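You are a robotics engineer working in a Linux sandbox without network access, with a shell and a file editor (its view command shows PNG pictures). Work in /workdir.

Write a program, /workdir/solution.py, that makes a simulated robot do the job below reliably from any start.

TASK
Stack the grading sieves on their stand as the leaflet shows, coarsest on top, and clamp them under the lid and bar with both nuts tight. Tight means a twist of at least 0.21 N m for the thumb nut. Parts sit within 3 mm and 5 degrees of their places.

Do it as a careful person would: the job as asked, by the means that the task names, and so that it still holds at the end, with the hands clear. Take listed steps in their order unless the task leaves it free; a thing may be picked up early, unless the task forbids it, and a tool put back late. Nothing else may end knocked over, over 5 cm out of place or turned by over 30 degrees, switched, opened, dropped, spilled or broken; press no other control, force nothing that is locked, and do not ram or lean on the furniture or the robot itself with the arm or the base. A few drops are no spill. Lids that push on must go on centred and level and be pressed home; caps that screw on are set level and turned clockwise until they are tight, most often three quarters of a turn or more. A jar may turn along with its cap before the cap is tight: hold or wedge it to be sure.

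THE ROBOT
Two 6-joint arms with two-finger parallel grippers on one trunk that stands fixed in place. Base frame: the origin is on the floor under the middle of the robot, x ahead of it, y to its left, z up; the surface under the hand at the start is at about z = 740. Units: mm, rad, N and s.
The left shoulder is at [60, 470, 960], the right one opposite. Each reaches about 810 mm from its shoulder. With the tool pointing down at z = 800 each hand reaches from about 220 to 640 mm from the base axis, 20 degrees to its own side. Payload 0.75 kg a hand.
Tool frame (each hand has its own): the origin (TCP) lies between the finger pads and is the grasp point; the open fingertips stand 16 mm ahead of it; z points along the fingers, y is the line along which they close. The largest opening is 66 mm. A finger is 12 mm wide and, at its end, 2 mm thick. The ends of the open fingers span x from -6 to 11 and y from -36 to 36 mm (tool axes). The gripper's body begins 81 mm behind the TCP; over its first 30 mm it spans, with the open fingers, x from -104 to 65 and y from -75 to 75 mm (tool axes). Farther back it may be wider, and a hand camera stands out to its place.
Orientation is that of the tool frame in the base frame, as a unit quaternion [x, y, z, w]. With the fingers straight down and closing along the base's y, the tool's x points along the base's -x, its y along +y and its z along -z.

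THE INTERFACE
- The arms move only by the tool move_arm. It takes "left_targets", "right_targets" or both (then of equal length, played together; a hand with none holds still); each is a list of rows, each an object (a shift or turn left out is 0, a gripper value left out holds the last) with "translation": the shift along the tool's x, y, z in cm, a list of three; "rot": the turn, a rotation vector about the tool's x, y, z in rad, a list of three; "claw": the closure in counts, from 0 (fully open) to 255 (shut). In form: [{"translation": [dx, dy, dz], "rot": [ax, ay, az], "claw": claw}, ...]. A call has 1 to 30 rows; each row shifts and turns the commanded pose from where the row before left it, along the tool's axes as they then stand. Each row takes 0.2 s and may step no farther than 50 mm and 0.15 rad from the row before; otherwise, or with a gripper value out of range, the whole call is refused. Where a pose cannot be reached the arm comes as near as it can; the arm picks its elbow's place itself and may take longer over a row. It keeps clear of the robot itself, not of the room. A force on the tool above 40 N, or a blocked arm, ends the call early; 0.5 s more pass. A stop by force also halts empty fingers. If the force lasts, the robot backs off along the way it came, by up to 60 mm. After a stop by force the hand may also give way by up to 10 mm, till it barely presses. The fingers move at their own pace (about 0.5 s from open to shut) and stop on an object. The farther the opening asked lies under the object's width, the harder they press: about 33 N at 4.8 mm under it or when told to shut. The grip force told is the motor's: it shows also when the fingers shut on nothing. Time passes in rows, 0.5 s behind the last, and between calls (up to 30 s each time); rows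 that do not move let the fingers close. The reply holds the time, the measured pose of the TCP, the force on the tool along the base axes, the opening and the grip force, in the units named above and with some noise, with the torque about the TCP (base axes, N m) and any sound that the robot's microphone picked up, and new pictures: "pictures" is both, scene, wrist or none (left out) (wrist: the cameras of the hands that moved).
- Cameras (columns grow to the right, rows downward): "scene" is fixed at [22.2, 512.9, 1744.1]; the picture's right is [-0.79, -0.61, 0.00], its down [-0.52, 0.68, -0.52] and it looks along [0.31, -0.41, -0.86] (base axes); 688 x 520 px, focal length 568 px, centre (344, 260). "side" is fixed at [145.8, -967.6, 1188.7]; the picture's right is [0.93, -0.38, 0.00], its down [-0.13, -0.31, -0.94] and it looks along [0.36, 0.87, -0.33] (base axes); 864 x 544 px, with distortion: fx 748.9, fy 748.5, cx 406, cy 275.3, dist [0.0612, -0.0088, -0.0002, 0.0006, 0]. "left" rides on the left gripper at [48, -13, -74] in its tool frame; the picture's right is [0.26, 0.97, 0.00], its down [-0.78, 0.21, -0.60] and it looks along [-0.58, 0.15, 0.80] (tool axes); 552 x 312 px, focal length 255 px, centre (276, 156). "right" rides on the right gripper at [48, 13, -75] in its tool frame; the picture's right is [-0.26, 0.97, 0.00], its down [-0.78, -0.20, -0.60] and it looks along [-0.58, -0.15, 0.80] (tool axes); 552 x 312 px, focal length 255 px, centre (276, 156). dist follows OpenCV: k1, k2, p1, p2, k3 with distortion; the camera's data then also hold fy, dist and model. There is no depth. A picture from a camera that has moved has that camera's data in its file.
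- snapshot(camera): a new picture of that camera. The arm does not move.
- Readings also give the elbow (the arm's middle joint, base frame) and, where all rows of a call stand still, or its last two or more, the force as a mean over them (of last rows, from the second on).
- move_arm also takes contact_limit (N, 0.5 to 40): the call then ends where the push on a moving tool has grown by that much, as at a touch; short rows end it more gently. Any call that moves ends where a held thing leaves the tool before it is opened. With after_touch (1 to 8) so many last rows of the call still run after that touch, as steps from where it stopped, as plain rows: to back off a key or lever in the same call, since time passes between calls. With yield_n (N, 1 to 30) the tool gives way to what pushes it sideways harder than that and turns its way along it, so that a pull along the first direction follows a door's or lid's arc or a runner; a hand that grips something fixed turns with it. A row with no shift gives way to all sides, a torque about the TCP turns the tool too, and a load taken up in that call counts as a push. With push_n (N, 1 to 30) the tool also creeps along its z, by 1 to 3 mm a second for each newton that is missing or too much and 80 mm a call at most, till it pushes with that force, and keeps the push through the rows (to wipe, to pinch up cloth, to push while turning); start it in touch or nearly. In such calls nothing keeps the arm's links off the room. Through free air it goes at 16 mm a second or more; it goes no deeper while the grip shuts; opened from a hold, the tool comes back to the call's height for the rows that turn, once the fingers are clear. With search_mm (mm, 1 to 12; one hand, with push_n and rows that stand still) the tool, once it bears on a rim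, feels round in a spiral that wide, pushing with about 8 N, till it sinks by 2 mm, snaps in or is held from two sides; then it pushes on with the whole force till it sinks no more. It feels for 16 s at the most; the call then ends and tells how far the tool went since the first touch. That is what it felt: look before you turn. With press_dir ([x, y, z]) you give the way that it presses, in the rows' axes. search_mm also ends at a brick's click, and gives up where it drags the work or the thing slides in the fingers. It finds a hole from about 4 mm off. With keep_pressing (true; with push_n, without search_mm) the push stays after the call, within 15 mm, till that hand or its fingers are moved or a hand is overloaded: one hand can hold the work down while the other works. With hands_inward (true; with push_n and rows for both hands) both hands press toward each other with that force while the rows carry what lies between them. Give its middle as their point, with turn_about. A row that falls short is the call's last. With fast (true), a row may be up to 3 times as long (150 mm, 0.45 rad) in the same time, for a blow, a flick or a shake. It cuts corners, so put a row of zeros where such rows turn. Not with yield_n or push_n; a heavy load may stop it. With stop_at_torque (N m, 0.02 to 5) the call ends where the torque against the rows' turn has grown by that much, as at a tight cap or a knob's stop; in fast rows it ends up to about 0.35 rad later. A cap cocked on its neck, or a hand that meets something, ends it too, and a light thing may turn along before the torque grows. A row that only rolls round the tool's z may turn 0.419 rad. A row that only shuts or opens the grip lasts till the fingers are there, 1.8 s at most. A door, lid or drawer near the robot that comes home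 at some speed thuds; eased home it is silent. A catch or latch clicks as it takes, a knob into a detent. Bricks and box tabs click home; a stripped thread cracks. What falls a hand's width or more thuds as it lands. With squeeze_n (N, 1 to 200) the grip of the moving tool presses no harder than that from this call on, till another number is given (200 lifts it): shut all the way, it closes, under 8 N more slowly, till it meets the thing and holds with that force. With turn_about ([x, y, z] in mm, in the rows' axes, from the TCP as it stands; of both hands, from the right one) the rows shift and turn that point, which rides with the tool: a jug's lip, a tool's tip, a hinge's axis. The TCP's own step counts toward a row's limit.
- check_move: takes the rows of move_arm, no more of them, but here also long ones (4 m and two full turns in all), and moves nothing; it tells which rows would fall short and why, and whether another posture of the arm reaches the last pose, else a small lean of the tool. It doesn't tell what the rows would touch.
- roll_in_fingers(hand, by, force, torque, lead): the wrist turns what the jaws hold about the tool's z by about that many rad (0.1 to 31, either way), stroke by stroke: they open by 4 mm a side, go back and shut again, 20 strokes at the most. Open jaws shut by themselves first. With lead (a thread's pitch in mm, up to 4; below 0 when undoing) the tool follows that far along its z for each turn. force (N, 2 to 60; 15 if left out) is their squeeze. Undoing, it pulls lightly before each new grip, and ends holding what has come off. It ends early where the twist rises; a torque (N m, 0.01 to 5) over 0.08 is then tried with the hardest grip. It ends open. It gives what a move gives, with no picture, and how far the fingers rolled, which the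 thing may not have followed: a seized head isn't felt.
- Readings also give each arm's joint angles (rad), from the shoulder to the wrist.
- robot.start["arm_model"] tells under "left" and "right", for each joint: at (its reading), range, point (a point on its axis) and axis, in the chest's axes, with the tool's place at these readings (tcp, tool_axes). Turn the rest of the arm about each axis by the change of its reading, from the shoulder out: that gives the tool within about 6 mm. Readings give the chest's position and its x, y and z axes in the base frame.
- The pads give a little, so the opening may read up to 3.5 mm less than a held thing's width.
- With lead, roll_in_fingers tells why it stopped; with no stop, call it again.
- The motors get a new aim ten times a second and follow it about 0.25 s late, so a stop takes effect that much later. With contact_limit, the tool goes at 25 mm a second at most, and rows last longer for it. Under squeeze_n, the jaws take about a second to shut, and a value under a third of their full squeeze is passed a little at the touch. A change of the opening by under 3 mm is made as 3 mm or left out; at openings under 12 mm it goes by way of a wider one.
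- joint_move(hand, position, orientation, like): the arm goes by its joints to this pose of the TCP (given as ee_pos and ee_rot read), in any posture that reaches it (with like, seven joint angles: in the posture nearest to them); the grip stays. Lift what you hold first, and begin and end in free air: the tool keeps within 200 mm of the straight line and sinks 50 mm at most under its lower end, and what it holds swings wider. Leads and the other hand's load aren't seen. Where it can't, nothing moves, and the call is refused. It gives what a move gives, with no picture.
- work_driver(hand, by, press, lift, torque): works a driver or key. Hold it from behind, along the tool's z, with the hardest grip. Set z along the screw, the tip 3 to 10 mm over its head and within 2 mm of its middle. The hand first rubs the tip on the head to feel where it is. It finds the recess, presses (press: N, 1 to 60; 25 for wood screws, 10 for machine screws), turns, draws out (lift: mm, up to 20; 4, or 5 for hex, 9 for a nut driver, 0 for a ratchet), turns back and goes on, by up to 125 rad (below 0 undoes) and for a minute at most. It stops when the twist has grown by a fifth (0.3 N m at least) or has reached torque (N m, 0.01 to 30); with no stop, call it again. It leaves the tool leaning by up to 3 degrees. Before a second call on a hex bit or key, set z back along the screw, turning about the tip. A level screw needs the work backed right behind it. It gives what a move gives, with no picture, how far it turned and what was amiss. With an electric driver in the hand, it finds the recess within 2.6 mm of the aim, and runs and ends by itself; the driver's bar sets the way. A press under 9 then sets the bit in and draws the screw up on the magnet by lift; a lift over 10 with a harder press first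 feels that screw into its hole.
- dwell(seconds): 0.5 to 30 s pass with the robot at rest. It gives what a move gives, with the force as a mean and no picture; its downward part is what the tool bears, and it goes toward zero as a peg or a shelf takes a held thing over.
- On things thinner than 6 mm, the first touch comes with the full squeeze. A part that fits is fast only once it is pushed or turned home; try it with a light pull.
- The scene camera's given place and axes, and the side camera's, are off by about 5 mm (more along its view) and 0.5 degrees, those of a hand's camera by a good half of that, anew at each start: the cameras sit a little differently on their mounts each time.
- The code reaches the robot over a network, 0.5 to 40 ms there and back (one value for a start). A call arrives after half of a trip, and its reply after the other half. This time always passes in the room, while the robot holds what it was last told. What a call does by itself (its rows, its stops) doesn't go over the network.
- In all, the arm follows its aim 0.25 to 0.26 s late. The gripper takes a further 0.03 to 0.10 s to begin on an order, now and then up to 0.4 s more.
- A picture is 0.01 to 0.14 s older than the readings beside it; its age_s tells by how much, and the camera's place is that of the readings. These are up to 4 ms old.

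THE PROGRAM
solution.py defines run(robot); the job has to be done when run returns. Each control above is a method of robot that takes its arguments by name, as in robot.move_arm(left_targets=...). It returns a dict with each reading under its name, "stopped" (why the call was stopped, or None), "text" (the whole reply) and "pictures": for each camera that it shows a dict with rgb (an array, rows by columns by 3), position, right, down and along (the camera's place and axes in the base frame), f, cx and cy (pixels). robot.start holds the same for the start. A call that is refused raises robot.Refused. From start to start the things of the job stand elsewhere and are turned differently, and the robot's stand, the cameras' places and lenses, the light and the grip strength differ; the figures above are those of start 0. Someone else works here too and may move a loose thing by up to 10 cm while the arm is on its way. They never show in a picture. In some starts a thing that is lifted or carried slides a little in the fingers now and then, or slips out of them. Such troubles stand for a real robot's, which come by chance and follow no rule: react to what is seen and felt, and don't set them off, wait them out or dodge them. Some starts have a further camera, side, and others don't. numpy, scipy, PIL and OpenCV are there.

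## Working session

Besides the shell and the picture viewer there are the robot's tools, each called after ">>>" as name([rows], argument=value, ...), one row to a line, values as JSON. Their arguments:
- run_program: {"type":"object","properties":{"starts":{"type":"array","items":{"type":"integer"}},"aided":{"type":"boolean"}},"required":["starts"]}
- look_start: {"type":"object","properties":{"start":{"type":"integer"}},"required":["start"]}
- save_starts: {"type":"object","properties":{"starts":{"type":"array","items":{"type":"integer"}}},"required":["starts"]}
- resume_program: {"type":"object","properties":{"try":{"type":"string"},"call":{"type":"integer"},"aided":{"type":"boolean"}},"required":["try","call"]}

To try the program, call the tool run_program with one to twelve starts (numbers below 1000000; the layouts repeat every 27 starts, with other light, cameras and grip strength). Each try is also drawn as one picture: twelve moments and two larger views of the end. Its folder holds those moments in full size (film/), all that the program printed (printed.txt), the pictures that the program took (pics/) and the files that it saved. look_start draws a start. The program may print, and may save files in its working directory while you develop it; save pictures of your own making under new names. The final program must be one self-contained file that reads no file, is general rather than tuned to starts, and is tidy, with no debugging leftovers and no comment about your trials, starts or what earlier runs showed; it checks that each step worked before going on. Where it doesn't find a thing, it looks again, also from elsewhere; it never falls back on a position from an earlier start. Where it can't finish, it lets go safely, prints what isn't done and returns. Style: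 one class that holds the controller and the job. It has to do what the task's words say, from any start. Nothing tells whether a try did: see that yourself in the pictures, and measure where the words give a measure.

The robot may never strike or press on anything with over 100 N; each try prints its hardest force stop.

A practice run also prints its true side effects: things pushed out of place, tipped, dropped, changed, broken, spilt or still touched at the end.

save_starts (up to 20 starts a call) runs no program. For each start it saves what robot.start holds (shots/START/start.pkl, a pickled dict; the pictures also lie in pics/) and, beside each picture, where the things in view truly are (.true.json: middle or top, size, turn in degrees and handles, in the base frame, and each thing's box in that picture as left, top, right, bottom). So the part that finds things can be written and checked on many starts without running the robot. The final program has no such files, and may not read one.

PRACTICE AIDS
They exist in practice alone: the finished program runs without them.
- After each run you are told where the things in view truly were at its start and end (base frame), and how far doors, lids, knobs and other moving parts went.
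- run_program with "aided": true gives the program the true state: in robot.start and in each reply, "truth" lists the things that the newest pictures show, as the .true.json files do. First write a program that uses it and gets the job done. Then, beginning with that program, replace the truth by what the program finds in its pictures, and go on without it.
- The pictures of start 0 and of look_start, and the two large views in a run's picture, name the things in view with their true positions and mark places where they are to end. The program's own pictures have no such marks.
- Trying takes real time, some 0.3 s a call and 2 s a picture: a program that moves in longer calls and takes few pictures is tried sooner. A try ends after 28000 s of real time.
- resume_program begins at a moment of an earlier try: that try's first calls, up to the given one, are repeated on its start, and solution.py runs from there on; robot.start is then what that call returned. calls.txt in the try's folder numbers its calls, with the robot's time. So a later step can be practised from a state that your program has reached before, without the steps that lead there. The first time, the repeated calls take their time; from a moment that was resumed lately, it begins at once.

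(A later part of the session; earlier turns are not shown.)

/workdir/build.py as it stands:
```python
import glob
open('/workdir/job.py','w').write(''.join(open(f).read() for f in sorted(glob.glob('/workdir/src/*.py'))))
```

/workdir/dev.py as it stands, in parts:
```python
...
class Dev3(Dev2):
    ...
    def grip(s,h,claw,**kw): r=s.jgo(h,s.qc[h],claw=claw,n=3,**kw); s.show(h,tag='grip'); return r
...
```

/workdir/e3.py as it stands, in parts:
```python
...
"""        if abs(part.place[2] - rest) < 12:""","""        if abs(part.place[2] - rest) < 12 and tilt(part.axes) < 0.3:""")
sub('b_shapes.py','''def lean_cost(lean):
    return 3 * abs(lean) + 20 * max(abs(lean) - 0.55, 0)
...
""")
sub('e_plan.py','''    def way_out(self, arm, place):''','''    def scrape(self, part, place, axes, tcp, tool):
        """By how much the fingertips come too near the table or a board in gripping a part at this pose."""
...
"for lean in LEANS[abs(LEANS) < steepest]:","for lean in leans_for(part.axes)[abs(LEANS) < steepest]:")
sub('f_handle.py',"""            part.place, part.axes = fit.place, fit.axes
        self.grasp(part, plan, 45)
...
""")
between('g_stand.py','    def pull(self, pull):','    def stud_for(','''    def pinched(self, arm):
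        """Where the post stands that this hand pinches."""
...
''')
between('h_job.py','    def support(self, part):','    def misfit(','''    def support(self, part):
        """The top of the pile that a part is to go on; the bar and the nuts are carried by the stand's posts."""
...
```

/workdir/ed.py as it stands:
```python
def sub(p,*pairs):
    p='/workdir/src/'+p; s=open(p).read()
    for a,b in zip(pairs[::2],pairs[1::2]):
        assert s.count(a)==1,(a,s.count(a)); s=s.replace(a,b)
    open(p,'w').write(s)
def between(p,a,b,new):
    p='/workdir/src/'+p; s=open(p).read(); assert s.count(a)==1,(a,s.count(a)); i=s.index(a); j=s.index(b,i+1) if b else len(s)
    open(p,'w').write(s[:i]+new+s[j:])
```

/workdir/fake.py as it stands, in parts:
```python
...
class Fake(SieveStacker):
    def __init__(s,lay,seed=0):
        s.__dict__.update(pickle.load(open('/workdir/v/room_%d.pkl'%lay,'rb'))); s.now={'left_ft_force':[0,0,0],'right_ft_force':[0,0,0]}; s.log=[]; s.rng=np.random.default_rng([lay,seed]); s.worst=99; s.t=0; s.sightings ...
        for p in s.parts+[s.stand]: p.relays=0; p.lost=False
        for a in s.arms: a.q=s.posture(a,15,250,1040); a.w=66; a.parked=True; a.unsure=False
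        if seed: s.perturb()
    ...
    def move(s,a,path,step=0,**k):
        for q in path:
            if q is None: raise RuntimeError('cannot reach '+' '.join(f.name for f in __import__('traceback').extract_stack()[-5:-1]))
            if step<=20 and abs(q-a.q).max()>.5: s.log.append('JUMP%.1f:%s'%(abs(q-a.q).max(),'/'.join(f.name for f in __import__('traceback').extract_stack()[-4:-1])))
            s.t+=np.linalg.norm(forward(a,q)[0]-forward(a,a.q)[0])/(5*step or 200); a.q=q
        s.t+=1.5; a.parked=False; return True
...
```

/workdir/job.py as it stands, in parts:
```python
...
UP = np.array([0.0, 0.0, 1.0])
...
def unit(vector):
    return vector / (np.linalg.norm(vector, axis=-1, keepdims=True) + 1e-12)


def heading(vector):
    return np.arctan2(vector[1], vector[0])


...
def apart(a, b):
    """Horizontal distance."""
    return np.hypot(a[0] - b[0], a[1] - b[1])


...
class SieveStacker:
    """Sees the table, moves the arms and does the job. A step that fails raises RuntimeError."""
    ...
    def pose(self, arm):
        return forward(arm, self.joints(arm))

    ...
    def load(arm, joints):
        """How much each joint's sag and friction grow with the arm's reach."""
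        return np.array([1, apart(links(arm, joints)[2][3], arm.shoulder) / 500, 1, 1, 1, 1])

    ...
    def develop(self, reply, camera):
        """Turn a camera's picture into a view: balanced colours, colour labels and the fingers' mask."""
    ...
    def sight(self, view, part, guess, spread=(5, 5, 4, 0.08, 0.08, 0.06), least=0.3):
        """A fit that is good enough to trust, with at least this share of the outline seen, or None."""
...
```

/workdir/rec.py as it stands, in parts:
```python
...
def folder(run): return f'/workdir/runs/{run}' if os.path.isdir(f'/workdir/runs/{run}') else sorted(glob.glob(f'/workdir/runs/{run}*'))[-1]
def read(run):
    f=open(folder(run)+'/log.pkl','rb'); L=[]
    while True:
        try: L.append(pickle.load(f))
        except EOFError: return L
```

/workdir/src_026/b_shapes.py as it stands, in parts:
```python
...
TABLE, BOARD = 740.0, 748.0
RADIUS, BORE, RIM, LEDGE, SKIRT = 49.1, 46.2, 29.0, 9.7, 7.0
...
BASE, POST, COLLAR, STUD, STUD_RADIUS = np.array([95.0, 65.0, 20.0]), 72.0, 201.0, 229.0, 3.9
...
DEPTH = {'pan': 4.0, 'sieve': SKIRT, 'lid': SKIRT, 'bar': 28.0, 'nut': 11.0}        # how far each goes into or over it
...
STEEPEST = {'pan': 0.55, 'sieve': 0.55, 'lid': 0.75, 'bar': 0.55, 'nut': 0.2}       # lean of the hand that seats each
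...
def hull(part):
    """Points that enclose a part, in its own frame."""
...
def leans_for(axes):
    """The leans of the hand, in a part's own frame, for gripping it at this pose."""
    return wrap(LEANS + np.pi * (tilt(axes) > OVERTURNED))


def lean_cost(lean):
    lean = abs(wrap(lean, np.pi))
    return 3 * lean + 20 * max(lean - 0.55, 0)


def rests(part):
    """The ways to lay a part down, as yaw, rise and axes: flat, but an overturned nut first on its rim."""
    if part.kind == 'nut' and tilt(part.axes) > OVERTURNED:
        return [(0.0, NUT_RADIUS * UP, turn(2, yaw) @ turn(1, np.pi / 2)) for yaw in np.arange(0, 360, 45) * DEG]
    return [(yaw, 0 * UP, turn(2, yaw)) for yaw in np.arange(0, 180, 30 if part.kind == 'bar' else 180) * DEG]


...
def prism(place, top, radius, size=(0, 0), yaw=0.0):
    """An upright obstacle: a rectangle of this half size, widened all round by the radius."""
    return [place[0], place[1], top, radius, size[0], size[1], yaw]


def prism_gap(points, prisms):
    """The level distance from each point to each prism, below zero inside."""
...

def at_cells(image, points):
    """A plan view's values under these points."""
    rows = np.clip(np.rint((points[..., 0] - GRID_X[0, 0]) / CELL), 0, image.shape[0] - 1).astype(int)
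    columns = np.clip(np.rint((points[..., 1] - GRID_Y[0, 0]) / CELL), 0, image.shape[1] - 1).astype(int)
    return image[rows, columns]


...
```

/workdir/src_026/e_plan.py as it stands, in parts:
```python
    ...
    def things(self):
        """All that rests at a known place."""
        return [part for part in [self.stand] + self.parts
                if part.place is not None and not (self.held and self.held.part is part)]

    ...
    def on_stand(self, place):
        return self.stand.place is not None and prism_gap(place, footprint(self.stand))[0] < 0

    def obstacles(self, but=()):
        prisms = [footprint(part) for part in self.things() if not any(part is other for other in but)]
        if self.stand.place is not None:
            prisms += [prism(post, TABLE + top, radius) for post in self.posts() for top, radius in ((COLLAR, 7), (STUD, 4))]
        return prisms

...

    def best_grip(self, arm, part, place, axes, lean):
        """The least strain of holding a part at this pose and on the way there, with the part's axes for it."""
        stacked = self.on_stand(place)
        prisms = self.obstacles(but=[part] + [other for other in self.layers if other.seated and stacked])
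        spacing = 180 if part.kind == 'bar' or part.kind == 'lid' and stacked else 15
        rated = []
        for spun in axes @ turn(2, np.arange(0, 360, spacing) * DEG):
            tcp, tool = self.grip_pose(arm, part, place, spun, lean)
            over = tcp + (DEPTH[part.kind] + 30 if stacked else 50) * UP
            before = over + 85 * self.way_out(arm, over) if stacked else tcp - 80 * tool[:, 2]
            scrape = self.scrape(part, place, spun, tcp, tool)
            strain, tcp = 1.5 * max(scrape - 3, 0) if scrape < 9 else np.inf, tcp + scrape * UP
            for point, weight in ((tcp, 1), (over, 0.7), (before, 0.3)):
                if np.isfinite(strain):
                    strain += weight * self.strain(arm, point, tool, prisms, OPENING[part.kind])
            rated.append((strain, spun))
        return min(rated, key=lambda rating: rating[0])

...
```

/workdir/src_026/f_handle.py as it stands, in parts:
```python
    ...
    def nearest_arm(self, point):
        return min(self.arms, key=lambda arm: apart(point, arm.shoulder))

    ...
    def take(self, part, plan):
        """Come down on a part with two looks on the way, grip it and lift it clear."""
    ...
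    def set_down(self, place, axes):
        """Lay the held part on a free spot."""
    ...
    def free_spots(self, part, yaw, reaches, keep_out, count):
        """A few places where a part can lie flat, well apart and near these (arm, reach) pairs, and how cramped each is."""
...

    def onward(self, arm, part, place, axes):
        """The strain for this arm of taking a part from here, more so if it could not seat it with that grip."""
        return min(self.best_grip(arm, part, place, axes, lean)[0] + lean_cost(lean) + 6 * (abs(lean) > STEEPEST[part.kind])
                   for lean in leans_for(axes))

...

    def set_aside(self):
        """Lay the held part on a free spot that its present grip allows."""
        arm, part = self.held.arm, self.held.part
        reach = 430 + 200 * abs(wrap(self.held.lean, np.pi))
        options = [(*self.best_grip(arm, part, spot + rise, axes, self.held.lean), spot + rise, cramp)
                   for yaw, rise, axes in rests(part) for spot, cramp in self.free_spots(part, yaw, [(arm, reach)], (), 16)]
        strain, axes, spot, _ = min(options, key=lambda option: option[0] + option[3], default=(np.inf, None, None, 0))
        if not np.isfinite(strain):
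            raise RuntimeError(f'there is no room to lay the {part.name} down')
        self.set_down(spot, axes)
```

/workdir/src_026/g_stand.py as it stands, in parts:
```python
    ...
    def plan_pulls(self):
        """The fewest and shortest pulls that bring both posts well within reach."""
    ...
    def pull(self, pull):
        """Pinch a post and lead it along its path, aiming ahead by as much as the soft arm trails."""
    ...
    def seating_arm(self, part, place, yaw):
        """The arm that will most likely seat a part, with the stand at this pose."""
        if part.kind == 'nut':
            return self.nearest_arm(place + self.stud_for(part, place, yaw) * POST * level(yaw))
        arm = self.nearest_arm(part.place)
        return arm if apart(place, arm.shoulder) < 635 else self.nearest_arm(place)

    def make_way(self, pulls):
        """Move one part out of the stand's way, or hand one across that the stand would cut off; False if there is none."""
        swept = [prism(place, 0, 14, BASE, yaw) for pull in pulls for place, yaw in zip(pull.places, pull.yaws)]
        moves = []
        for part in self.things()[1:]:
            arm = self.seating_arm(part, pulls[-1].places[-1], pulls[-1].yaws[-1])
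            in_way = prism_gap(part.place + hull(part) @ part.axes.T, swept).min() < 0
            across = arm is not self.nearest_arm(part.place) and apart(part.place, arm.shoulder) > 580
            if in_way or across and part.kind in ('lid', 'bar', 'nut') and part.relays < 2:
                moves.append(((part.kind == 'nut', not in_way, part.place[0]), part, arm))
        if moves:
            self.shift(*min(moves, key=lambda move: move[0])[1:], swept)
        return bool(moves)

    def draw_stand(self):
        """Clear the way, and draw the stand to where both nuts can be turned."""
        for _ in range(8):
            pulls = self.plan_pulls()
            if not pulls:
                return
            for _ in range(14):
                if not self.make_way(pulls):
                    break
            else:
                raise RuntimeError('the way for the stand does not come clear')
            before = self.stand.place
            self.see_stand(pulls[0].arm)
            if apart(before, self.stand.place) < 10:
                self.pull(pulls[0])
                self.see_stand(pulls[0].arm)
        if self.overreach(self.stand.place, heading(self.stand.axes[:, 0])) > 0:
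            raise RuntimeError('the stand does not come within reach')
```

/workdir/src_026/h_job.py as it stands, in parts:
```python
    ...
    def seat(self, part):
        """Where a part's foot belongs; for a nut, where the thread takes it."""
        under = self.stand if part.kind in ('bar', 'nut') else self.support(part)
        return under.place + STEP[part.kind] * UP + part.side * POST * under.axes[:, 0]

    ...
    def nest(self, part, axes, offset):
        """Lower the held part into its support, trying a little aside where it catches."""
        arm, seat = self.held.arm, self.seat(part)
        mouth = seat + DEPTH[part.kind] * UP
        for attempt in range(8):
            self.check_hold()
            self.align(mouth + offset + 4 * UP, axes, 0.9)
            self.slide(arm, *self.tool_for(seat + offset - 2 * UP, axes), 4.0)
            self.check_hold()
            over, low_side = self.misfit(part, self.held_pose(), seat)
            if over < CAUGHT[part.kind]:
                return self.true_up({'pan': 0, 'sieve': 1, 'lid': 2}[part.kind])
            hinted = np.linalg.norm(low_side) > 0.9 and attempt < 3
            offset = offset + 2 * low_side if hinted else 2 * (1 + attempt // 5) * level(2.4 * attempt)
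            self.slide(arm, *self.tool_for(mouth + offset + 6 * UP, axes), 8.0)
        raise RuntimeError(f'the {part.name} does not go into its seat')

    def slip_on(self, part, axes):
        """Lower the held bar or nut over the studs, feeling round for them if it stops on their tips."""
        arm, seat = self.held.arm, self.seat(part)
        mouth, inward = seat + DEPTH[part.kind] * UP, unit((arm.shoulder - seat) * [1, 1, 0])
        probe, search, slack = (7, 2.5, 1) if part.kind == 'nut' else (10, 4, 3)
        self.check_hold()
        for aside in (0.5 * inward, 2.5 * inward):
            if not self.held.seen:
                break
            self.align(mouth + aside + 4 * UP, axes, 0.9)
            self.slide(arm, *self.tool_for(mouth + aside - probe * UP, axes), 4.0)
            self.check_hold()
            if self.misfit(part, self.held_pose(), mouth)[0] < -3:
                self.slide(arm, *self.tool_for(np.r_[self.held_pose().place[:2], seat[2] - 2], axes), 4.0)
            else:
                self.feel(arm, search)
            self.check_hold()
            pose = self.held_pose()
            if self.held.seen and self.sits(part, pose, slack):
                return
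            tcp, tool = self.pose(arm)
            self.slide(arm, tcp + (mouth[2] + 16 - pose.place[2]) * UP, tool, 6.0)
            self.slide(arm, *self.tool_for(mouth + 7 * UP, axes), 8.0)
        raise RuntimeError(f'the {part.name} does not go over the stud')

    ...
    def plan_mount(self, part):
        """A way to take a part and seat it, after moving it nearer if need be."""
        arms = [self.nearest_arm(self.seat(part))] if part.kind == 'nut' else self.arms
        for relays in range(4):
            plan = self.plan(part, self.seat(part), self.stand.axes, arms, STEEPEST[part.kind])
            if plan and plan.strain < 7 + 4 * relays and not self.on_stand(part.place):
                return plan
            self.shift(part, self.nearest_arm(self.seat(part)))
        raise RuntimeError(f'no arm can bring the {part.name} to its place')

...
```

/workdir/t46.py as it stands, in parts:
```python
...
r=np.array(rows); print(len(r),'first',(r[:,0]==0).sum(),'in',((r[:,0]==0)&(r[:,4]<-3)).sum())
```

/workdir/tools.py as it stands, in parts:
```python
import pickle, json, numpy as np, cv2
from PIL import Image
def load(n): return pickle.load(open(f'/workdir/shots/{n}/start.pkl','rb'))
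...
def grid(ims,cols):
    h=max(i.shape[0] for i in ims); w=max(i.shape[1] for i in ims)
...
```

```bash
cd /workdir && export OMP_NUM_THREADS=1 && cat t46.py; cat > t55.py <<'E'
"bar probes: true offset of the holes from the studs at each probe, and what followed"
import sys,re,glob,numpy as np,rec
for run in sys.argv[1:]:
    lines=open(rec.folder(run)+'/trace.txt').read().split('\n'); L=None; on=False; ev=[]
    for l in lines:
        if 'slip_on bar' in l: on=True; ev.append('|')
        elif on and 'misfit bar' in l:
            n=int(l.split()[0]); L=L or rec.read(run); T=[t for r in L[:n+1] if isinstance(r[2],dict) for t in r[2].get('truth',[])]
            b=[t for t in T if t['name']=='clamp bar'][-1]; s=[t for t in T if t['name']=='sieve stand'][-1]
            y=np.radians(s['yaw']); d=np.array(b['centre'])-s['centre']
            ev.append('(%.1f %.1f y%d t%d z%d)'%(d[0]*np.cos(y)+d[1]*np.sin(y),d[1]*np.cos(y)-d[0]*np.sin(y),(b['yaw']-s['yaw']+90)%180-90,b.get('tilt',0),b['centre'][2]))
        elif on and ' feel ' in l: ev.append('F')
        elif on and ('let_go' in l or '!!' in l): on=False; ev.append('ok' if 'let_go' in l else '!!')
    print(run,*ev,flush=True)
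E
python t55.py $(ls runs | grep -E '^02[2367]')
```

```text
"every probe of a nut on a stud: true miss in tool-ish axes, estimate errors, outcome"
import rec,sys,numpy as np,re,pickle,job
np.set_printoptions(suppress=True,precision=1)
rows=[]
for run in sys.argv[1:]:
    try: L=rec.read(run)
    except Exception as e: continue
    tr=open(rec.folder(run)+'/trace.txt').read().split('\n'); f=0
    def truth(n):
        while not (isinstance(L[n][2],dict) and L[n][2].get('truth')): n-=1
        return L[n][2]['truth']
    inside=False
    for k,l in enumerate(tr):
        w=l.split()
        if len(w)<3: continue
        if w[2]=='see_support' and 'nut' in l: arm=re.findall(r'plan\((\w+) lean (\S+)',l)[0]
        if w[2]=='slip_on': inside='nut' in l; att=0
        if inside and w[2]=='settle':
            # next misfit
            m=next((x for x in tr[k:k+12] if ' misfit ' in x),None)
            if m is None: continue
            n=int(m.split()[0]); T=truth(n); over=float(m.split()[5])
            nuts=[t for t in T if 'nut' in t['name'] and t['centre'][2]>961 and t['centre'][2]<990]
            bar=[t for t in T if 'bar' in t['name']]; st=[t for t in T if 'stand' in t['name']]
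            if not nuts or not st: continue
            tcp=np.array(L[n][2][arm[0]+'_ee_pos']); nut=min(nuts,key=lambda t:np.linalg.norm(t['centre']-tcp)); c=np.array(nut['centre'],float)
            # stud from the next time a nut sits there
            stud=None
            for j in range(n+3,len(L)):
                TT=L[j][2].get('truth') if isinstance(L[j][2],dict) else None
                for t in TT or []:
                    if 'nut' in t['name'] and t['centre'][2]<=967 and t['centre'][2]>950 and t['tilt']<3 and np.hypot(*(t['centre']-c)[:2])<12 and L[j][2].get(arm[0]+'_width',0)>40: stud=np.array(t['centre'],float); break
                if stud is not None: break
            if stud is None: continue
            R=job.Rotation.from_quat(L[n][2][arm[0]+'_ee_rot']).as_matrix(); ex=job.unit(R[:,0]*[1,1,0]); ey=np.cross(ex,job.UP)
            sh=np.array([60,470 if arm[0]=='left' else -470,0]); inw=job.unit((sh-c)*[1,1,0])
            d=c-stud; nxt=' '.join(x.split()[2] for x in tr[k:k+22] if x.split()[2:3] in(['feel'],['let_go'],['!!']))
            print(run[-11:],n,att,arm[0][0],arm[1].rjust(3),'xy %5.1f %5.1f in %5.1f'%(d@ex,d@ey*(1 if arm[0]=='right' else -1),d@inw),'z%d tilt%d over %5.1f'%(c[2],nut['tilt'],over),nxt)
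            rows.append((att,d@ex,d@ey,d@inw,over)); att+=1
        if w[2] in('let_go','!!'): inside=False
r=np.array(rows); print(len(r),'first',(r[:,0]==0).sum(),'in',((r[:,0]==0)&(r[:,4]<-3)).sum())
022_start13 | F (1.3 -0.6 y0 t0 z946) ok | F (-1.3 0.6 y0 t0 z946) ok
022_start14 | F (1.0 -0.2 y0 t0 z946) ok
022_start15 | F (-1.0 -0.0 y0 t0 z946) ok
022_start16 | F (0.9 -9.9 y7 t0 z946) ok
022_start17 | F (1.0 -1.0 y0 t1 z946) ok
022_start18 | F !! | F (1.4 -0.0 y0 t0 z946) ok
022_start19 | F (-0.9 1.1 y0 t1 z946) ok
022_start20 | F (0.9 -1.1 y1 t0 z946) ok
022_start21 | F (1.0 0.1 y-1 t1 z946) ok
022_start22 | F (1.2 -0.7 y0 t0 z946) ok
023_start23 | (1.1 -0.9 y0 t1 z965) (-0.0 0.0 y0 t0 z946) ok
023_start24 | (-1.8 -0.9 y0 t1 z974) F (-0.9 -2.7 y-2 t11 z961) (0.5 -0.9 y0 t6 z963) (-0.4 -1.3 y0 t1 z946) ok
023_start25
023_start26 | (1.0 -1.0 y0 t1 z961) (1.0 -1.0 y0 t0 z946) ok
023_start27 | (1.1 -0.9 y0 t0 z963) (1.1 -0.9 y0 t0 z946) ok
023_start28 | (3.6 -0.5 y0 t0 z974) F (-0.9 -0.4 y0 t0 z946) ok
023_start29 | (0.2 -1.0 y0 t0 z959) (0.2 -1.0 y0 t0 z946) ok
023_start30
023_start31 | (0.0 0.0 y0 t0 z964) (0.0 0.0 y0 t0 z946) ok
023_start32 | (-3.9 -0.8 y0 t1 z974) F (0.2 -1.0 y0 t2 z946) ok
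023_start34
023_start38 | (-0.6 -0.8 y0 t1 z962) (-0.6 -0.8 y0 t1 z946) ok
026_start23 | (1.1 -1.9 y0 t0 z974) F (0.1 -1.0 y0 t1 z946) ok
026_start25 | (-1.0 0.1 y0 t1 z962) (-1.0 0.1 y0 t1 z947) ok
026_start29 | (1.2 -0.7 y0 t0 z963) (1.2 -0.7 y0 t0 z946) ok
026_start30 | (-0.0 0.0 y-1 t0 z960) (0.6 -0.8 y0 t0 z946) ok
026_start34 | (-0.8 0.6 y0 t0 z961) (-0.8 0.6 y0 t0 z948) ok
026_start36 | (0.5 1.3 y0 t1 z963) (0.5 1.3 y0 t1 z946) ok
026_start39 | !! | (-1.1 -1.7 y0 t0 z969) !! | !! | !! | (-0.6 -0.8 y0 t6 z960) (-0.6 -0.8 y0 t1 z946) ok | (-0.8 0.6 y0 t0 z961) (-0.8 0.6 y0 t0 z946) ok
026_start41 | (1.0 0.1 y0 t1 z964) (1.0 0.1 y0 t0 z946) ok
026_start43 | (-0.0 0.0 y0 t0 z962) (-0.2 1.4 y0 t0 z946) ok
026_start45 | (-0.9 1.8 y1 t4 z969) F (0.0 0.0 y1 t9 z959) (-2.7 0.9 y1 t0 z974) F (0.9 0.4 y0 t0 z946) ok
026_start46 | (-4.1 -0.7 y0 t1 z974) F (-1.0 0.1 y-1 t10 z960) (-0.1 -1.0 y-1 t6 z966) F (0.9 -1.1 y0 t3 z947) ok
026_start47 | (0.9 -1.1 y0 t1 z964) (0.9 -1.1 y0 t0 z948) ok
027_start54 | (-0.0 -1.0 y0 t6 z963) (1.0 -1.0 y0 t1 z946) ok
027_start55 | (1.3 -1.5 y0 t3 z970) F (1.4 -0.1 y1 t1 z946) ok
027_start59 | (0.7 -1.2 y0 t1 z964) (0.7 -1.2 y0 t0 z946) ok
027_start60 | (2.0 -1.0 y0 t0 z974) F (1.4 -0.2 y0 t0 z946) ok
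027_start61 | (1.4 -0.0 y0 t1 z964) (1.5 1.4 y0 t0 z946) ok
027_start62 | (0.7 -1.2 y0 t1 z963) (0.7 -1.2 y0 t0 z946) ok
027_start64 | (0.8 0.6 y0 t1 z960) (0.8 0.6 y0 t0 z946) ok
027_start65 | (-2.1 -0.9 y1 t2 z974) F (1.8 -4.1 y3 t11 z960) (-4.7 -2.5 y-1 t1 z974) F (-9.3 1.3 y-1 t2 z974) !! | (-2.1 -0.9 y1 t1 z974) F (1.1 -4.9 y4 t11 z961) (-2.7 -1.7 y-1 t1 z974) F (-1.3 -1.5 y-2 t11 z961) !! | (-2.7 -1.7 y0 t2 z974) F (-0.8 0.6 y0 t1 z946) ok
027_start66
027_start67 | (1.4 -0.2 y1 t0 z964) (0.8 0.6 y0 t0 z946) ok
027_start69 | (1.0 1.0 y0 t0 z962) (0.0 0.0 y0 t0 z946) ok
027_start71 | (-2.0 1.0 y0 t0 z974) F (-0.0 1.0 y0 t0 z946) ok
```

```bash
cd /workdir && export OMP_NUM_THREADS=1 && cat > t56.py <<'E'
"bar over the studs: fit lid in the held view, compare relative estimate with the truth"
from vt import *
import pickle,glob,re
for run in sys.argv[1:]:
    lines=open(rec.folder(run)+'/trace.txt').read().split('\n'); ks=[k for k,l in enumerate(lines) if 'slip_on bar' in l]
    if not ks: continue
    L=rec.read(run)
    for k in ks:
        n0=int(lines[k].split()[0]); st=max(int(f.split('_')[-1][:-4]) for f in glob.glob(rec.folder(run)+'/state_*.pkl') if int(f.split('_')[-1][:-4])<=n0)
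        J=SieveStacker.__new__(SieveStacker); J.__dict__.update(pickle.load(open(rec.folder(run)+'/state_%d.pkl'%st,'rb')))
        num=lambda l,key:np.array(re.search(key+r'\[([^\]]*)\]',l).group(1).split(),float)
        lid=[l for l in lines[:k] if 'sight lid [' in l][-1]; arm=re.findall(r'plan\((\w+) lean (\S+)',[l for l in lines[:k] if 'take bar' in l][-1])[0]
        mis=next((j for j in range(k,k+30) if 'misfit bar' in lines[j]),None)
        if mis is None: continue
        out=[]
        for j in (next(j for j in range(k,k+9) if ' held ' in lines[j]),mis-1):
            n=int(lines[j].split()[0]); J.now=L[n][2]; view=J.develop(J.now,arm[0]); T=[t for r in L[:n+1] if isinstance(r[2],dict) for t in r[2].get('truth',[])]
            tb,tl=([t for t in T if t['name']==name][-1] for name in('clamp bar','sieve lid'))
            bar=num(lines[j],'held '); lid0=num(lid,'lid '); ex=-unit(view.tool[:,0]*[1,1,0]); E=np.array([ex,np.cross(UP,ex),UP])
            fit=J.sight(view,J.layers[7],SimpleNamespace(place=lid0,axes=np.eye(3)),(3,3,3,.005,.005,.02),.15)
            true=np.array(tb['centre'])-tl['centre']+[0,0,7.5]
            out.append('old%s'%(E@(true-bar+lid0))+(' new%s s%.2f'%(E@(true-bar+fit.place),fit.share) if fit else ' none'))
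        print(run,*arm,*out,flush=True)
E
python t56.py $(ls runs | grep -E '^02[67]')
```

```text
026_start23 right 20 old[  41.3 -415.7  950.9] new[  41.7 -415.5  950.5] s0.26 old[  40.4 -412.4  945.7] none
026_start25 right 20 old[ -48.1 -415.7  950.9] new[ -48.7 -415.1  949.3] s0.26 old[ -46.3 -415.7  933.8] none
026_start29 right 20 old[ 120.4 -390.   946.4] none old[ 122.8 -390.3  935.4] new[ 122.3 -389.5  934.3] s0.23
026_start30 right 10 old[ 228.5 -295.1  951.5] none old[ 231.3 -294.   933.5] none
026_start34 left 0 old[ 482.  -181.6  950.9] none old[ 482.  -179.1  933.1] none
026_start36 left 0 old[-419.9  405.1  949. ] none old[-423.6  401.2  934. ] none
026_start39 right 30 old[ 349.2 -166.4  940.7] none old[ 350.2 -166.4  935.5] none
026_start39 right 30 old[ 347.8 -156.1  949. ] none old[ 349.4 -162.7  930. ] none
026_start39 left 0 old[ 360.2 -169.2  952.5] none old[ 357.1 -171.   936.5] none
026_start41 left 0 old[417.6 233.4 952.8] none old[417.3 235.1 936.9] none
026_start43 left 0 old[ 514.9 -138.8  953.1] none old[ 514.3 -138.1  936.2] new[ 513.7 -138.4  935.8] s0.23
026_start45 left 20 old[314.2 397.  947.5] new[314.3 396.9 947.9] s0.31 old[317.2 397.1 937.7] new[316.8 397.6 938.7] s0.29
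026_start46 right 20 old[ -37.3 -413.3  945.2] none old[ -36.  -413.4  944.3] new[ -36.  -413.6  943.6] s0.27
026_start47 right 20 old[ -34.7 -412.9  951.7] none old[ -34.1 -411.9  934.7] new[ -34.4 -411.   934.4] s0.22
027_start54 right 20 old[  -4.9 -402.5  946.8] new[  -5.3 -402.2  946.9] s0.28 old[  -5.1 -399.3  929.8] new[  -5.6 -399.7  930. ] s0.24
027_start55 right 20 old[ 279.4 -263.6  946.9] new[ 279.3 -264.   946.9] s0.26 old[ 280.  -266.1  940.2] new[ 280.5 -265.6  941. ] s0.26
027_start59 right 10 old[-148.7 -379.8  949.6] new[-149.  -380.5  950. ] s0.25 old[-148.9 -379.8  934.4] none
027_start60 right 20 old[ 274.3 -290.9  943.3] new[ 274.8 -290.7  944.5] s0.24 old[ 273.5 -292.3  941.5] new[ 273.5 -292.4  942.2] s0.25
027_start61 left 0 old[ 429.5 -256.   948.7] new[ 429.4 -256.4  948.4] s0.26 old[ 427.2 -257.5  936.7] none
027_start62 right 10 old[-118.9 -375.7  950.4] none old[-118.8 -375.6  935.4] none
027_start64 right 20 old[ 276.  -294.6  945. ] none old[ 277.6 -294.7  927.9] none
027_start65 left 0 old[ 400.5 -204.8  946.7] none old[ 401.7 -205.2  945.9] new[ 402.1 -205.4  944.9] s0.24
027_start65 left 0 old[ 401.2 -204.4  945.4] new[ 401.  -204.5  945.3] s0.26 old[ 400.3 -209.4  943.7] none
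027_start65 left 0 old[ 403.5 -197.5  948. ] new[ 403.6 -197.7  947.3] s0.28 old[ 404.7 -198.4  943.9] none
027_start67 right 20 old[ 258.2 -293.7  944.3] none old[ 256.9 -296.1  933.3] new[ 256.7 -295.6  933.2] s0.26
027_start69 left 0 old[359.6 107.6 952. ] none old[358.5 108.9 935. ] none
027_start71 right 20 old[  42.9 -353.3  950. ] new[  42.6 -352.6  949.7] s0.30 old[  44.  -351.1  944.7] new[  44.6 -350.8  944.9] s0.26
```

```bash
cd /workdir && export OMP_NUM_THREADS=1 && python - <<'E'
s=open('t56.py').read()
s=s.replace("bar=num(lines[j],'held '); ","bar=view.tcp+view.tool@num(lines[j],'held '); slid=num(lines[j-1],'bar ') if 'NONE' not in lines[j-1] else bar; ")
s=s.replace("(3,3,3,.005,.005,.02),.15)","(3,3,3,.005,.005,.02),.1)")
s=s.replace("out.append('old%s'%(E@(true-bar+lid0))+(' new%s s%.2f'%(E@(true-bar+fit.place),fit.share) if fit else ' none'))","out.append('old%s slid%s'%(E@(true-bar+lid0),E@(true-slid+lid0))+(' dlid%s'%(E@(fit.place-lid0)) if fit else ' none'))")
s=s.replace("print(run,*arm,*out,flush=True)","print(run[-7:],arm[0][0],arm[1],*[o.replace('[ ','[').replace('  ',' ') for o in out],flush=True)")
open('t56.py','w').write(s)
E
python t56.py $(ls runs | grep -E '^02[67]')
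```

```text
start23 r 20 old[-1.6 0.1 0.7] slid[-1.  0.  0.7] dlid[0.4 0.2 -0.4] old[-1.  0.4 0.4] slid[-0.  0.4 0.3] none
start25 r 20 old[-0.4 -0.5 3.4] slid[-1.4 -0.8 2.9] dlid[-0.6 0.6 -1.6] old[-0.1 -0.1 2.6] slid[-0.4 -0.5 1.9] none
start29 r 20 old[-1.5 -1.1 0.9] slid[-1.4 -1.1 1.1] none old[-0.5 -1.3 1.5] slid[-0.9 -1.4 1.4] dlid[-0.5 0.8 -1.1]
start30 r 10 old[-0.6 1.9 -0.1] slid[0.3 1.8 -0.6] none old[0.4 1.5 -0.1] slid[2.3 1.4 -0.5] none
start34 l 0 old[1.8 -0.5 0.3] slid[1.9 -0.5 0.1] none old[2.1 -0.6 -0.6] slid[2.7 -0.6 -0.7] none
start36 l 0 old[1.1 -0.7 -0.1] slid[0.1 -1.  1.1] none old[1.1 -0.2 0.9] slid[1.9 -0.2 0.8] none
start39 r 30 old[-0.3 0.  0.1] slid[-0.4 0.  0.1] none old[0.1 -0. -0.5] slid[-0.1 -0.2 -0.4] none
start39 r 30 old[1.1 0.5 1.1] slid[1. 0.5 1.2] none old[1.2 0.6 -0.3] slid[1.2 0.6 -0.3] none
start39 l 0 old[0.2 0.7 0.7] slid[0.4 0.7 0.8] none old[-0.7 0.2 1. ] slid[-1.1 0.1 1.2] none
start41 l 0 old[1. -0.1 0.1] slid[2.9 0. -0.5] none old[1.  0.8 -0.1] slid[2.  0.8 -0.2] none
start43 l 0 old[1.9 0.4 0.9] slid[1.7 0.3 1.4] none old[0.6 0.7 0.6] slid[-1.1 0.9 0.2] dlid[-0.6 -0.3 -0.4]
start45 l 20 old[-0.5 0.1 0.7] slid[-0.9 -0.1 1.4] dlid[0.1 -0.2 0.4] old[-1.1 -0.2 -0. ] slid[-1. -0.1 0. ] dlid[-0.3 0.5 1. ]
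start46 r 20 old[3.1 -0.1 0. ] slid[3.1 -0.1 0. ] none old[2.6 0.6 1.7] slid[3.3 0.5 1.6] dlid[0. -0.3 -0.7]
start47 r 20 old[0.3 0.3 1.5] slid[0.9 0.1 0.8] none old[-0.5 -0.7 1.1] slid[-0.2 -0.8 1.3] dlid[-0.4 0.9 -0.3]
start54 r 20 old[-0.2 -0.6 1.5] slid[0.2 -0.8 0.9] dlid[-0.5 0.3 0.1] old[1.8 0.3 0.7] slid[1.8 0.3 0.7] dlid[-0.5 -0.4 0.2]
start55 r 20 old[-0.4 0.2 1.1] slid[-0.5 0.5 1.9] dlid[-0.1 -0.3 -0. ] old[-2.1 -0.4 0.5] slid[-2. -0.4 0.5] dlid[0.5 0.5 0.8]
start59 r 10 old[1.2 1.4 0.8] slid[0.8 1.4 1.3] dlid[-0.4 -0.7 0.4] old[1.7 1.7 1.8] slid[1.6 1.7 2. ] none
start60 r 20 old[-2.1 0.6 -0.5] slid[-1.6 0.6 -0.4] dlid[0.5 0.2 1.2] old[-1.  0.1 -0. ] slid[-1.1 0.1 0. ] dlid[-0. -0.1 0.7]
start61 l 0 old[0.8 0.2 0.3] slid[0.1 -0.  1.2] dlid[-0.1 -0.4 -0.3] old[0.6 1.2 0.4] slid[-0.1 1.  1.3] none
start62 r 10 old[-0.6 0.3 1.6] slid[-0.5 0.4 1.5] none old[-0.4 0.8 2.4] slid[0.9 0.8 2.3] none
start64 r 20 old[0.3 -1.  0. ] slid[1.2 -1.  0. ] none old[0.3 -0.1 0.7] slid[1. -0.3 0.7] none
start65 l 0 old[3.6 1.9 -1.1] slid[1.8 1.2 1. ] none old[2.3 1.7 0.7] slid[2.1 1.2 2.6] dlid[0.5 -0.3 -1. ]
start65 l 0 old[2. 0.8 1.3] slid[1.9 0.8 1.3] dlid[-0.2 -0.1 -0.1] old[-0.2 0.1 2.5] slid[-0.1 0.1 2.6] none
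start65 l 0 old[2.4 1.5 -0.1] slid[0.4 0.8 1.9] dlid[0. -0.2 -0.7] old[0.8 0.7 2. ] slid[0.7 0.7 2. ] none
start67 r 20 old[-1.3 -1.  0.7] slid[-0.7 -0.5 1.6] none old[-1.4 0.2 0.4] slid[-0.6 0.7 1.4] dlid[-0.2 0.5 -0.1]
start69 l 0 old[1.9 0.5 0.4] slid[1.1 0.1 1.7] none old[1.6 0.5 0.5] slid[-0.4 -0.  2. ] none
start71 r 20 old[-0.6 -0.5 1.6] slid[-0.6 -0.5 1.7] dlid[-0.3 0.7 -0.3] old[-1.7 0.4 1.2] slid[-2.1 0.4 1.3] dlid[0.6 0.3 0.2]
```

```bash
cd /workdir && export OMP_NUM_THREADS=1 && grep -A0 -B8 "!! take" runs/02[3-7]*/trace.txt | grep -E "find|locate|!! take|sight.*NONE" | grep -E '!!' | sed 's/runs.//; s/.trace.txt//' | awk '{print $1,$2,$3,$7,$8,$9,$10}' | head -40; cat > t57.py <<'E'
"true jumps of things that no hand holds"
import sys,numpy as np,rec
for run in sys.argv[1:]:
    L=rec.read(run); ev=[l for l in open(rec.folder(run)+'/trace.txt') if 'not at its place' in l]
    T0=[t for r in L[:47] if isinstance(r[2],dict) for t in r[2].get('truth',[])]
    for l in ev:
        n=int(l.split()[0]); T=[t for r in L[n-1:n+1] if isinstance(r[2],dict) for t in r[2].get('truth',[])]
        Tb=[t for r in L[:n-6] if isinstance(r[2],dict) for t in r[2].get('truth',[])]
        for t in T:
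            old=[u for u in Tb if u['name']==t['name']]
            d=min([np.linalg.norm(np.array(u['centre'])-t['centre']) for u in old] or [0])
            if d>8: print(run,n,l.split("'")[1][:16],t['name'],t['centre'],round(d),t.get('tilt'))
E
python t57.py $(ls runs | grep -E '^02[23467]') | uniq
```

```text
023_start27: 54 124.7 yellow was not at
023_start29: 54 125.3 pan was not at
026_start23: 344 599.3 orange was not at
026_start25: 321 579.5 red was not at
026_start29: 226 420.4 blue was not at
026_start39: 939 1581.2 second nut was not
026_start39: 976 1658.1 second nut was not
027_start55: 589 998.8 second nut was not
027_start66: 394 672.3 orange was not at
027_start67: 599 1027.9 first nut was not
027_start69: 198 379.3 purple was not at
022_start14 73 the first nut wa thumb nut [438.0, 238.0, 748.0] 80 0
022_start16 151 the pan was not  catch pan [407.0, 546.0, 762.0] 50 0
022_start18 713 the first nut wa thumb nut [426.0, 462.0, 756.0] 96 0
023_start27 54 the yellow was n grading sieve [385.0, -36.0, 754.0] 38 0
023_start29 54 the pan was not  catch pan [379.0, -74.0, 754.0] 55 0
026_start23 344 the orange was n grading sieve [403.0, 411.0, 762.0] 55 0
026_start25 321 the red was not  grading sieve [558.0, 363.0, 762.0] 86 0
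026_start39 889 the bar is not a thumb nut [288.0, 414.0, 756.0] 19 90
027_start55 589 the second nut w thumb nut [512.0, 260.0, 756.0] 98 0
027_start67 599 the first nut wa thumb nut [363.0, 301.0, 756.0] 68 0
027_start69 198 the purple was n grading sieve [508.0, 522.0, 762.0] 84 0
```

```bash
cd /workdir && export OMP_NUM_THREADS=1 && cp -r src src_027 && cat ed.py && python - <<'E'
from ed import *
sub('b_shapes.py','''def at_cells(image''','''def tower(place, yaw):
    """The finished stack on a stand with this pose, as obstacles with some room to spare."""
    return [prism(place, TABLE + BASE[2], 8, BASE, yaw), prism(place, TABLE + COLLAR, RADIUS + 8),
            prism(place, TABLE + STUD, 20, (POST, 0), yaw)]


def at_cells(image''')
sub('e_plan.py','''    def best_grip(self, arm, part, place, axes, lean):
        """The least strain of holding a part at this pose and on the way there, with the part's axes for it."""
        stacked = self.on_stand(place)
        prisms = self.obstacles(but=[part] + [other for other in self.layers if other.seated and stacked])
''','''    def best_grip(self, arm, part, place, axes, lean, foreseen=()):
        """The least strain of holding a part at this pose and on the way there, with the part's axes for it."""
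        stacked = self.on_stand(place)
        prisms = self.obstacles(but=[part] + [other for other in self.layers if other.seated and stacked]) + list(foreseen)
''')
between('f_handle.py','    def onward(','    def set_aside(','''    def onward(self, arm, part, place, axes, foreseen=()):
        """The strain for this arm of taking a part from here, more so if it could not seat it with that grip."""
        return min(self.best_grip(arm, part, place, axes, lean, foreseen)[0] + lean_cost(lean) + 6 * (abs(lean) > STEEPEST[part.kind])
                   for lean in leans_for(axes))

    def ways_to_shift(self, part, toward, keep_out, count):
        """Ways to lay a part on a free spot, each with its cost; the other arm may at first hand it on inside keep_out."""
        for arm in self.arms:
            reaches = [(arm, np.clip(apart(part.place, arm.shoulder) - 90, 430, 620)), (toward, 430)]
            stays = [(keep_out, count, 0)]
            if keep_out and arm is not toward and not part.relays:
                stays.append(((), count // 2, 5))
            for yaw, rise, axes in rests(part) if np.isfinite(self.onward(arm, part, part.place, part.axes)) else ():
                for foreseen, most, detour in stays:
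                    for spot, cramp in self.free_spots(part, yaw, reaches, foreseen, most):
                        plan = apart(spot, part.place) > 20 and self.plan(part, spot + rise, axes, [arm])
                        if plan:
                            onward = min(self.onward(toward, part, spot + rise, plan.axes, foreseen), 50)
                            yield plan.strain + cramp + detour + onward + apart(spot, part.place) / 400, spot + rise, plan

    def shift(self, part, toward, keep_out=(), worth=np.inf):
        """Move a part to a free spot that is handy for this arm; False if no way costs less than it is worth."""
        for count in (8, 40):
            ways = self.ways_to_shift(part, toward, keep_out, count)
            cost, spot, plan = min(ways, key=lambda way: way[0], default=(np.inf, None, None))
            if cost < 20:
                break
        if cost < worth:
            self.take(part, plan)
            self.set_down(spot, plan.axes)
            part.relays += 1
        return cost < worth

''')
between('g_stand.py','    def make_way(','            before = self.stand.place','''    def make_way(self, pulls):
        """Move one part that is in the stand's way, or that the stand and its stack would cut off; False if there is none."""
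        place, yaw = (pulls[-1].places[-1], pulls[-1].yaws[-1]) if pulls else (self.stand.place, heading(self.stand.axes[:, 0]))
        swept = [prism(at, 0, 14, BASE, turned) for pull in pulls for at, turned in zip(pull.places, pull.yaws)]
        keep_out, moves = swept + tower(place, yaw), []
        for part in self.things()[1:]:
            arm = self.seating_arm(part, place, yaw)
            in_way = prism_gap(part.place + hull(part) @ part.axes.T, swept).min(initial=99) < 0
            across = arm is not self.nearest_arm(part.place) and apart(part.place, arm.shoulder) > 580
            hemmed = min(self.onward(other, part, part.place, part.axes, tower(place, yaw)) for other in self.arms) > 30
            if in_way or hemmed and part.relays < 3 or pulls and across and part.kind in ('lid', 'bar', 'nut') and part.relays < 2:
                moves.append(((part.kind == 'nut', not in_way, part.place[0]), part, arm, in_way))
        for _, part, arm, in_way in sorted(moves, key=lambda move: move[0]):
            if self.shift(part, arm, keep_out, np.inf if in_way else 50):
                return True
        if any(move[3] for move in moves):
            raise RuntimeError('a part cannot be moved out of the way of the stand')
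        return False

    def draw_stand(self):
        """Clear the way, and draw the stand to where both nuts can be turned."""
        for _ in range(8):
            pulls = self.plan_pulls()
            for _ in range(20):
                if not self.make_way(pulls):
                    break
            else:
                raise RuntimeError('the way for the stand does not come clear')
            if not pulls:
                return
''')
sub('h_job.py','''            self.shift(part, self.nearest_arm(self.seat(part)))
        raise''','''            if not self.shift(part, self.nearest_arm(self.seat(part))):
                break
        raise''','''        mouth, inward = seat + DEPTH[part.kind] * UP, unit((arm.shoulder - seat) * [1, 1, 0])
''','''        mouth = seat + DEPTH[part.kind] * UP
        back = unit((arm.shoulder - seat if part.kind == 'nut' else self.pose(arm)[1][:, 0]) * [1, 1, 0])
''','''for aside in (0.5 * inward, 2.5 * inward):''','''for aside in np.outer((0.5, 2.5, -1.5), back):''')
E
python - <<'E'
s=open('/workdir/fake.py').read()
s=s.replace("pickle.load(open('/workdir/v/room_%d.pkl'%lay,'rb')))","pickle.load(open('/workdir/v/room_%d.pkl'%lay if lay<27 else sorted(__import__('glob').glob('/workdir/runs/0[2-9]*_start%d/state_46.pkl'%lay))[-1],'rb')))")
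open('/workdir/fake.py','w').write(s)
E
python build.py; (time python fake.py 66 ) 2>&1 | tail -5 & python fake.py 12; wait
```

```text
def sub(p,*pairs):
    p='/workdir/src/'+p; s=open(p).read()
    for a,b in zip(pairs[::2],pairs[1::2]):
        assert s.count(a)==1,(a,s.count(a)); s=s.replace(a,b)
    open(p,'w').write(s)
def between(p,a,b,new):
    p='/workdir/src/'+p; s=open(p).read(); assert s.count(a)==1,(a,s.count(a)); i=s.index(a); j=s.index(b,i+1) if b else len(s)
    open(p,'w').write(s[:i]+new+s[j:])
12 ok pan:l0/0>486,394 bar:r0/0>348,-98 bar:l20/4>534,598 lid:r20/1>348,10 lid:l0/0>318,598 fir:l0/0>330,250 pulll STAND[361  87]/-174(529) pan:l-10/2 pur:l-10/1 blu:r-10/3 gre:l-10/1 yel:r30/2 sec:l0/7>432,406 | 1302s cpu86
66 ok pan:l0/0>486,394 bar:r0/0>348,-104 bar:r0/1>360,-26 lid:r20/1>312,58 lid:l0/0>498,586 fir:l0/0>330,250 pulll STAND[358  91]/179(529) blu:r-10/2 yel:r30/2 bar:l30/4 sec:l-30/2>432,406 | 1306s cpu96

real	2m22.711s
user	1m36.884s
sys	0m0.996s
```

```bash
cd /workdir && export OMP_NUM_THREADS=1 && python - <<'E'
from ed import *
sub('g_stand.py','''            hemmed = min(self.onward(other, part, part.place, part.axes, tower(place, yaw)) for other in self.arms) > 30
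''','''            hemmed = apart(part.place, place) < 230 and all(
                self.onward(other, part, part.place, part.axes, tower(place, yaw)) > 20 for other in self.arms)
''')
E
python build.py; mkdir -p fk; (for s in 0 101; do python fake.py $(for l in $(seq 0 26); do echo $l:$s; done); done > fk/a.txt 2>&1 &) ; (for s in 2 202; do python fake.py $(for l in $(seq 0 26); do echo $l:$s; done); done > fk/b.txt 2>&1 &) ; sleep 570; cut -c1-220 fk/a.txt fk/b.txt
```

```text
0:0 ok yel:r0/0>450,-512 fir:r20/2>546,-266 sec:l0/0>390,202 pullr pulll STAND[397   8]/85(524) | 1293s cpu41
1:0 ok pur:l0/0>336,220 yel:r0/0>420,-182 sec:r0/1>504,-284 pullr pulll STAND[380  23]/56(528) | 1152s cpu50
2:0 ok pan:r0/0>522,-302 sec:r10/1>396,-176 fir:l0/0>462,202 pullr pulll STAND[367  16]/69(509) | 1208s cpu48
3:0 ok sec:l0/0>456,334 fir:l10/2>234,-74 pulll STAND[367  24]/50(526) | 1115s cpu29
4:0 ok sec:r20/2>546,-284 pulll pullr STAND[364  20]/90(518) | 1148s cpu20
5:0 ok red:l0/0>414,196 pan:r0/0>462,-200 sec:l0/1>342,4 sec:r0/1>528,-272 pulll STAND[401  20]/69(529) gre:l-30/2 fir:l-10/4 | 1210s cpu54
6:0 ok pan:l0/0>384,226 fir:r10/1>420,-152 pullr pulll STAND[381  28]/60(521) sec:l10/6 | 1210s cpu35
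7:0 ok ora:l0/0>414,298 pan:l0/0>510,370 bar:r0/0>444,-56 bar:l20/4>444,472 lid:r42/7>444,76 lid:l0/0>576,646 fir:l10/2>420,394 sec:l10/2>576,436 pulll STAND[447 131]/50(521) blu:r0/0>498,-62 blu:l42/7>600,214 yel:r48/10
8:0 ok pan:r0/0>420,-200 fir:r30/3>546,-524 pulll pullr STAND[391  -6]/108(530) gre:l-30/2 fir:r-10/1 | 1101s cpu35
9:0 ok STAND[517 237]/66(522) blu:r0/0>408,-20 yel:l30/2 lid:r30/2>444,64 | 992s cpu16
0:2 ok yel:r0/0>528,-290 fir:r30/2>546,-380 sec:l-10/1>474,340 pulll pullr STAND[399  -9]/98(524) | 1311s cpu39
1:2 ok pur:l0/0>324,214 yel:r0/0>414,-182 pulll pullr STAND[407  -1]/91(528) | 1265s cpu36
2:2 ok ora:l0/0>354,196 pan:r0/0>438,-254 sec:r0/1>546,-332 fir:l0/0>444,208 pullr pulll STAND[385  15]/74(517) | 1300s cpu61
3:2 ok sec:l0/0>474,376 fir:l10/2>288,-8 fir:r0/0>456,-194 pullr pulll STAND[345  49]/39(519) pan:r-30/3 blu:r-30/2 fir:r-20/5>246,-56 fir:l0/3 | 1184s cpu39
4:2 ok sec:r10/1>468,-158 pulll pullr STAND[393   2]/97(527) | 1119s cpu19
5:2 ok red:l0/0>414,214 pan:r0/0>444,-182 sec:l0/1>336,4 sec:r0/0>522,-284 pulll red:l0/0>414,244 pullr STAND[401  20]/73(529) gre:l-30/2 fir:l-10/1 | 1363s cpu58
6:2 ok pan:l0/0>366,196 fir:r-10/2>438,-176 pullr pulll STAND[390  13]/65(531) sec:l0/7>282,160 | 1160s cpu40
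7:2 FAIL ora:l0/0>420,352 pan:l0/0>510,430 bar:r10/1>444,-14 bar:l10/2>450,520 lid:r48/9>498,-50 lid:l30/2>594,682 fir:l0/0>528,340 sec:l0/1>384,262 pulll STAND[474 181]/52(513) blu:r0/0>498,-56 blu:l-30/5 | 808s cpu69 S
8:2 ok pan:r0/0>426,-206 fir:r30/3>504,-260 pulll pullr STAND[391 -21]/102(526) gre:l-30/3 | 1125s cpu36
9:2 ok STAND[502 267]/67(494) blu:l-30/4 lid:r42/6>462,94 | 1010s cpu11
```

```bash
cd /workdir; sleep 500; grep -c . fk/a.txt fk/b.txt; grep -v ' ok ' fk/*.txt | cut -c1-600
```

```text
fk/a.txt:18
fk/b.txt:18
fk/b.txt:7:2 FAIL ora:l0/0>420,352 pan:l0/0>510,430 bar:r10/1>444,-14 bar:l10/2>450,520 lid:r48/9>498,-50 lid:l30/2>594,682 fir:l0/0>528,340 sec:l0/1>384,262 pulll STAND[474 181]/52(513) blu:r0/0>498,-56 blu:l-30/5 | 808s cpu69 Setback: no arm can bring the yellow to its place Not done
```

```bash
cd /workdir && sleep 575; grep -c . fk/a.txt fk/b.txt
```

```text
fk/a.txt:28
fk/b.txt:28
```

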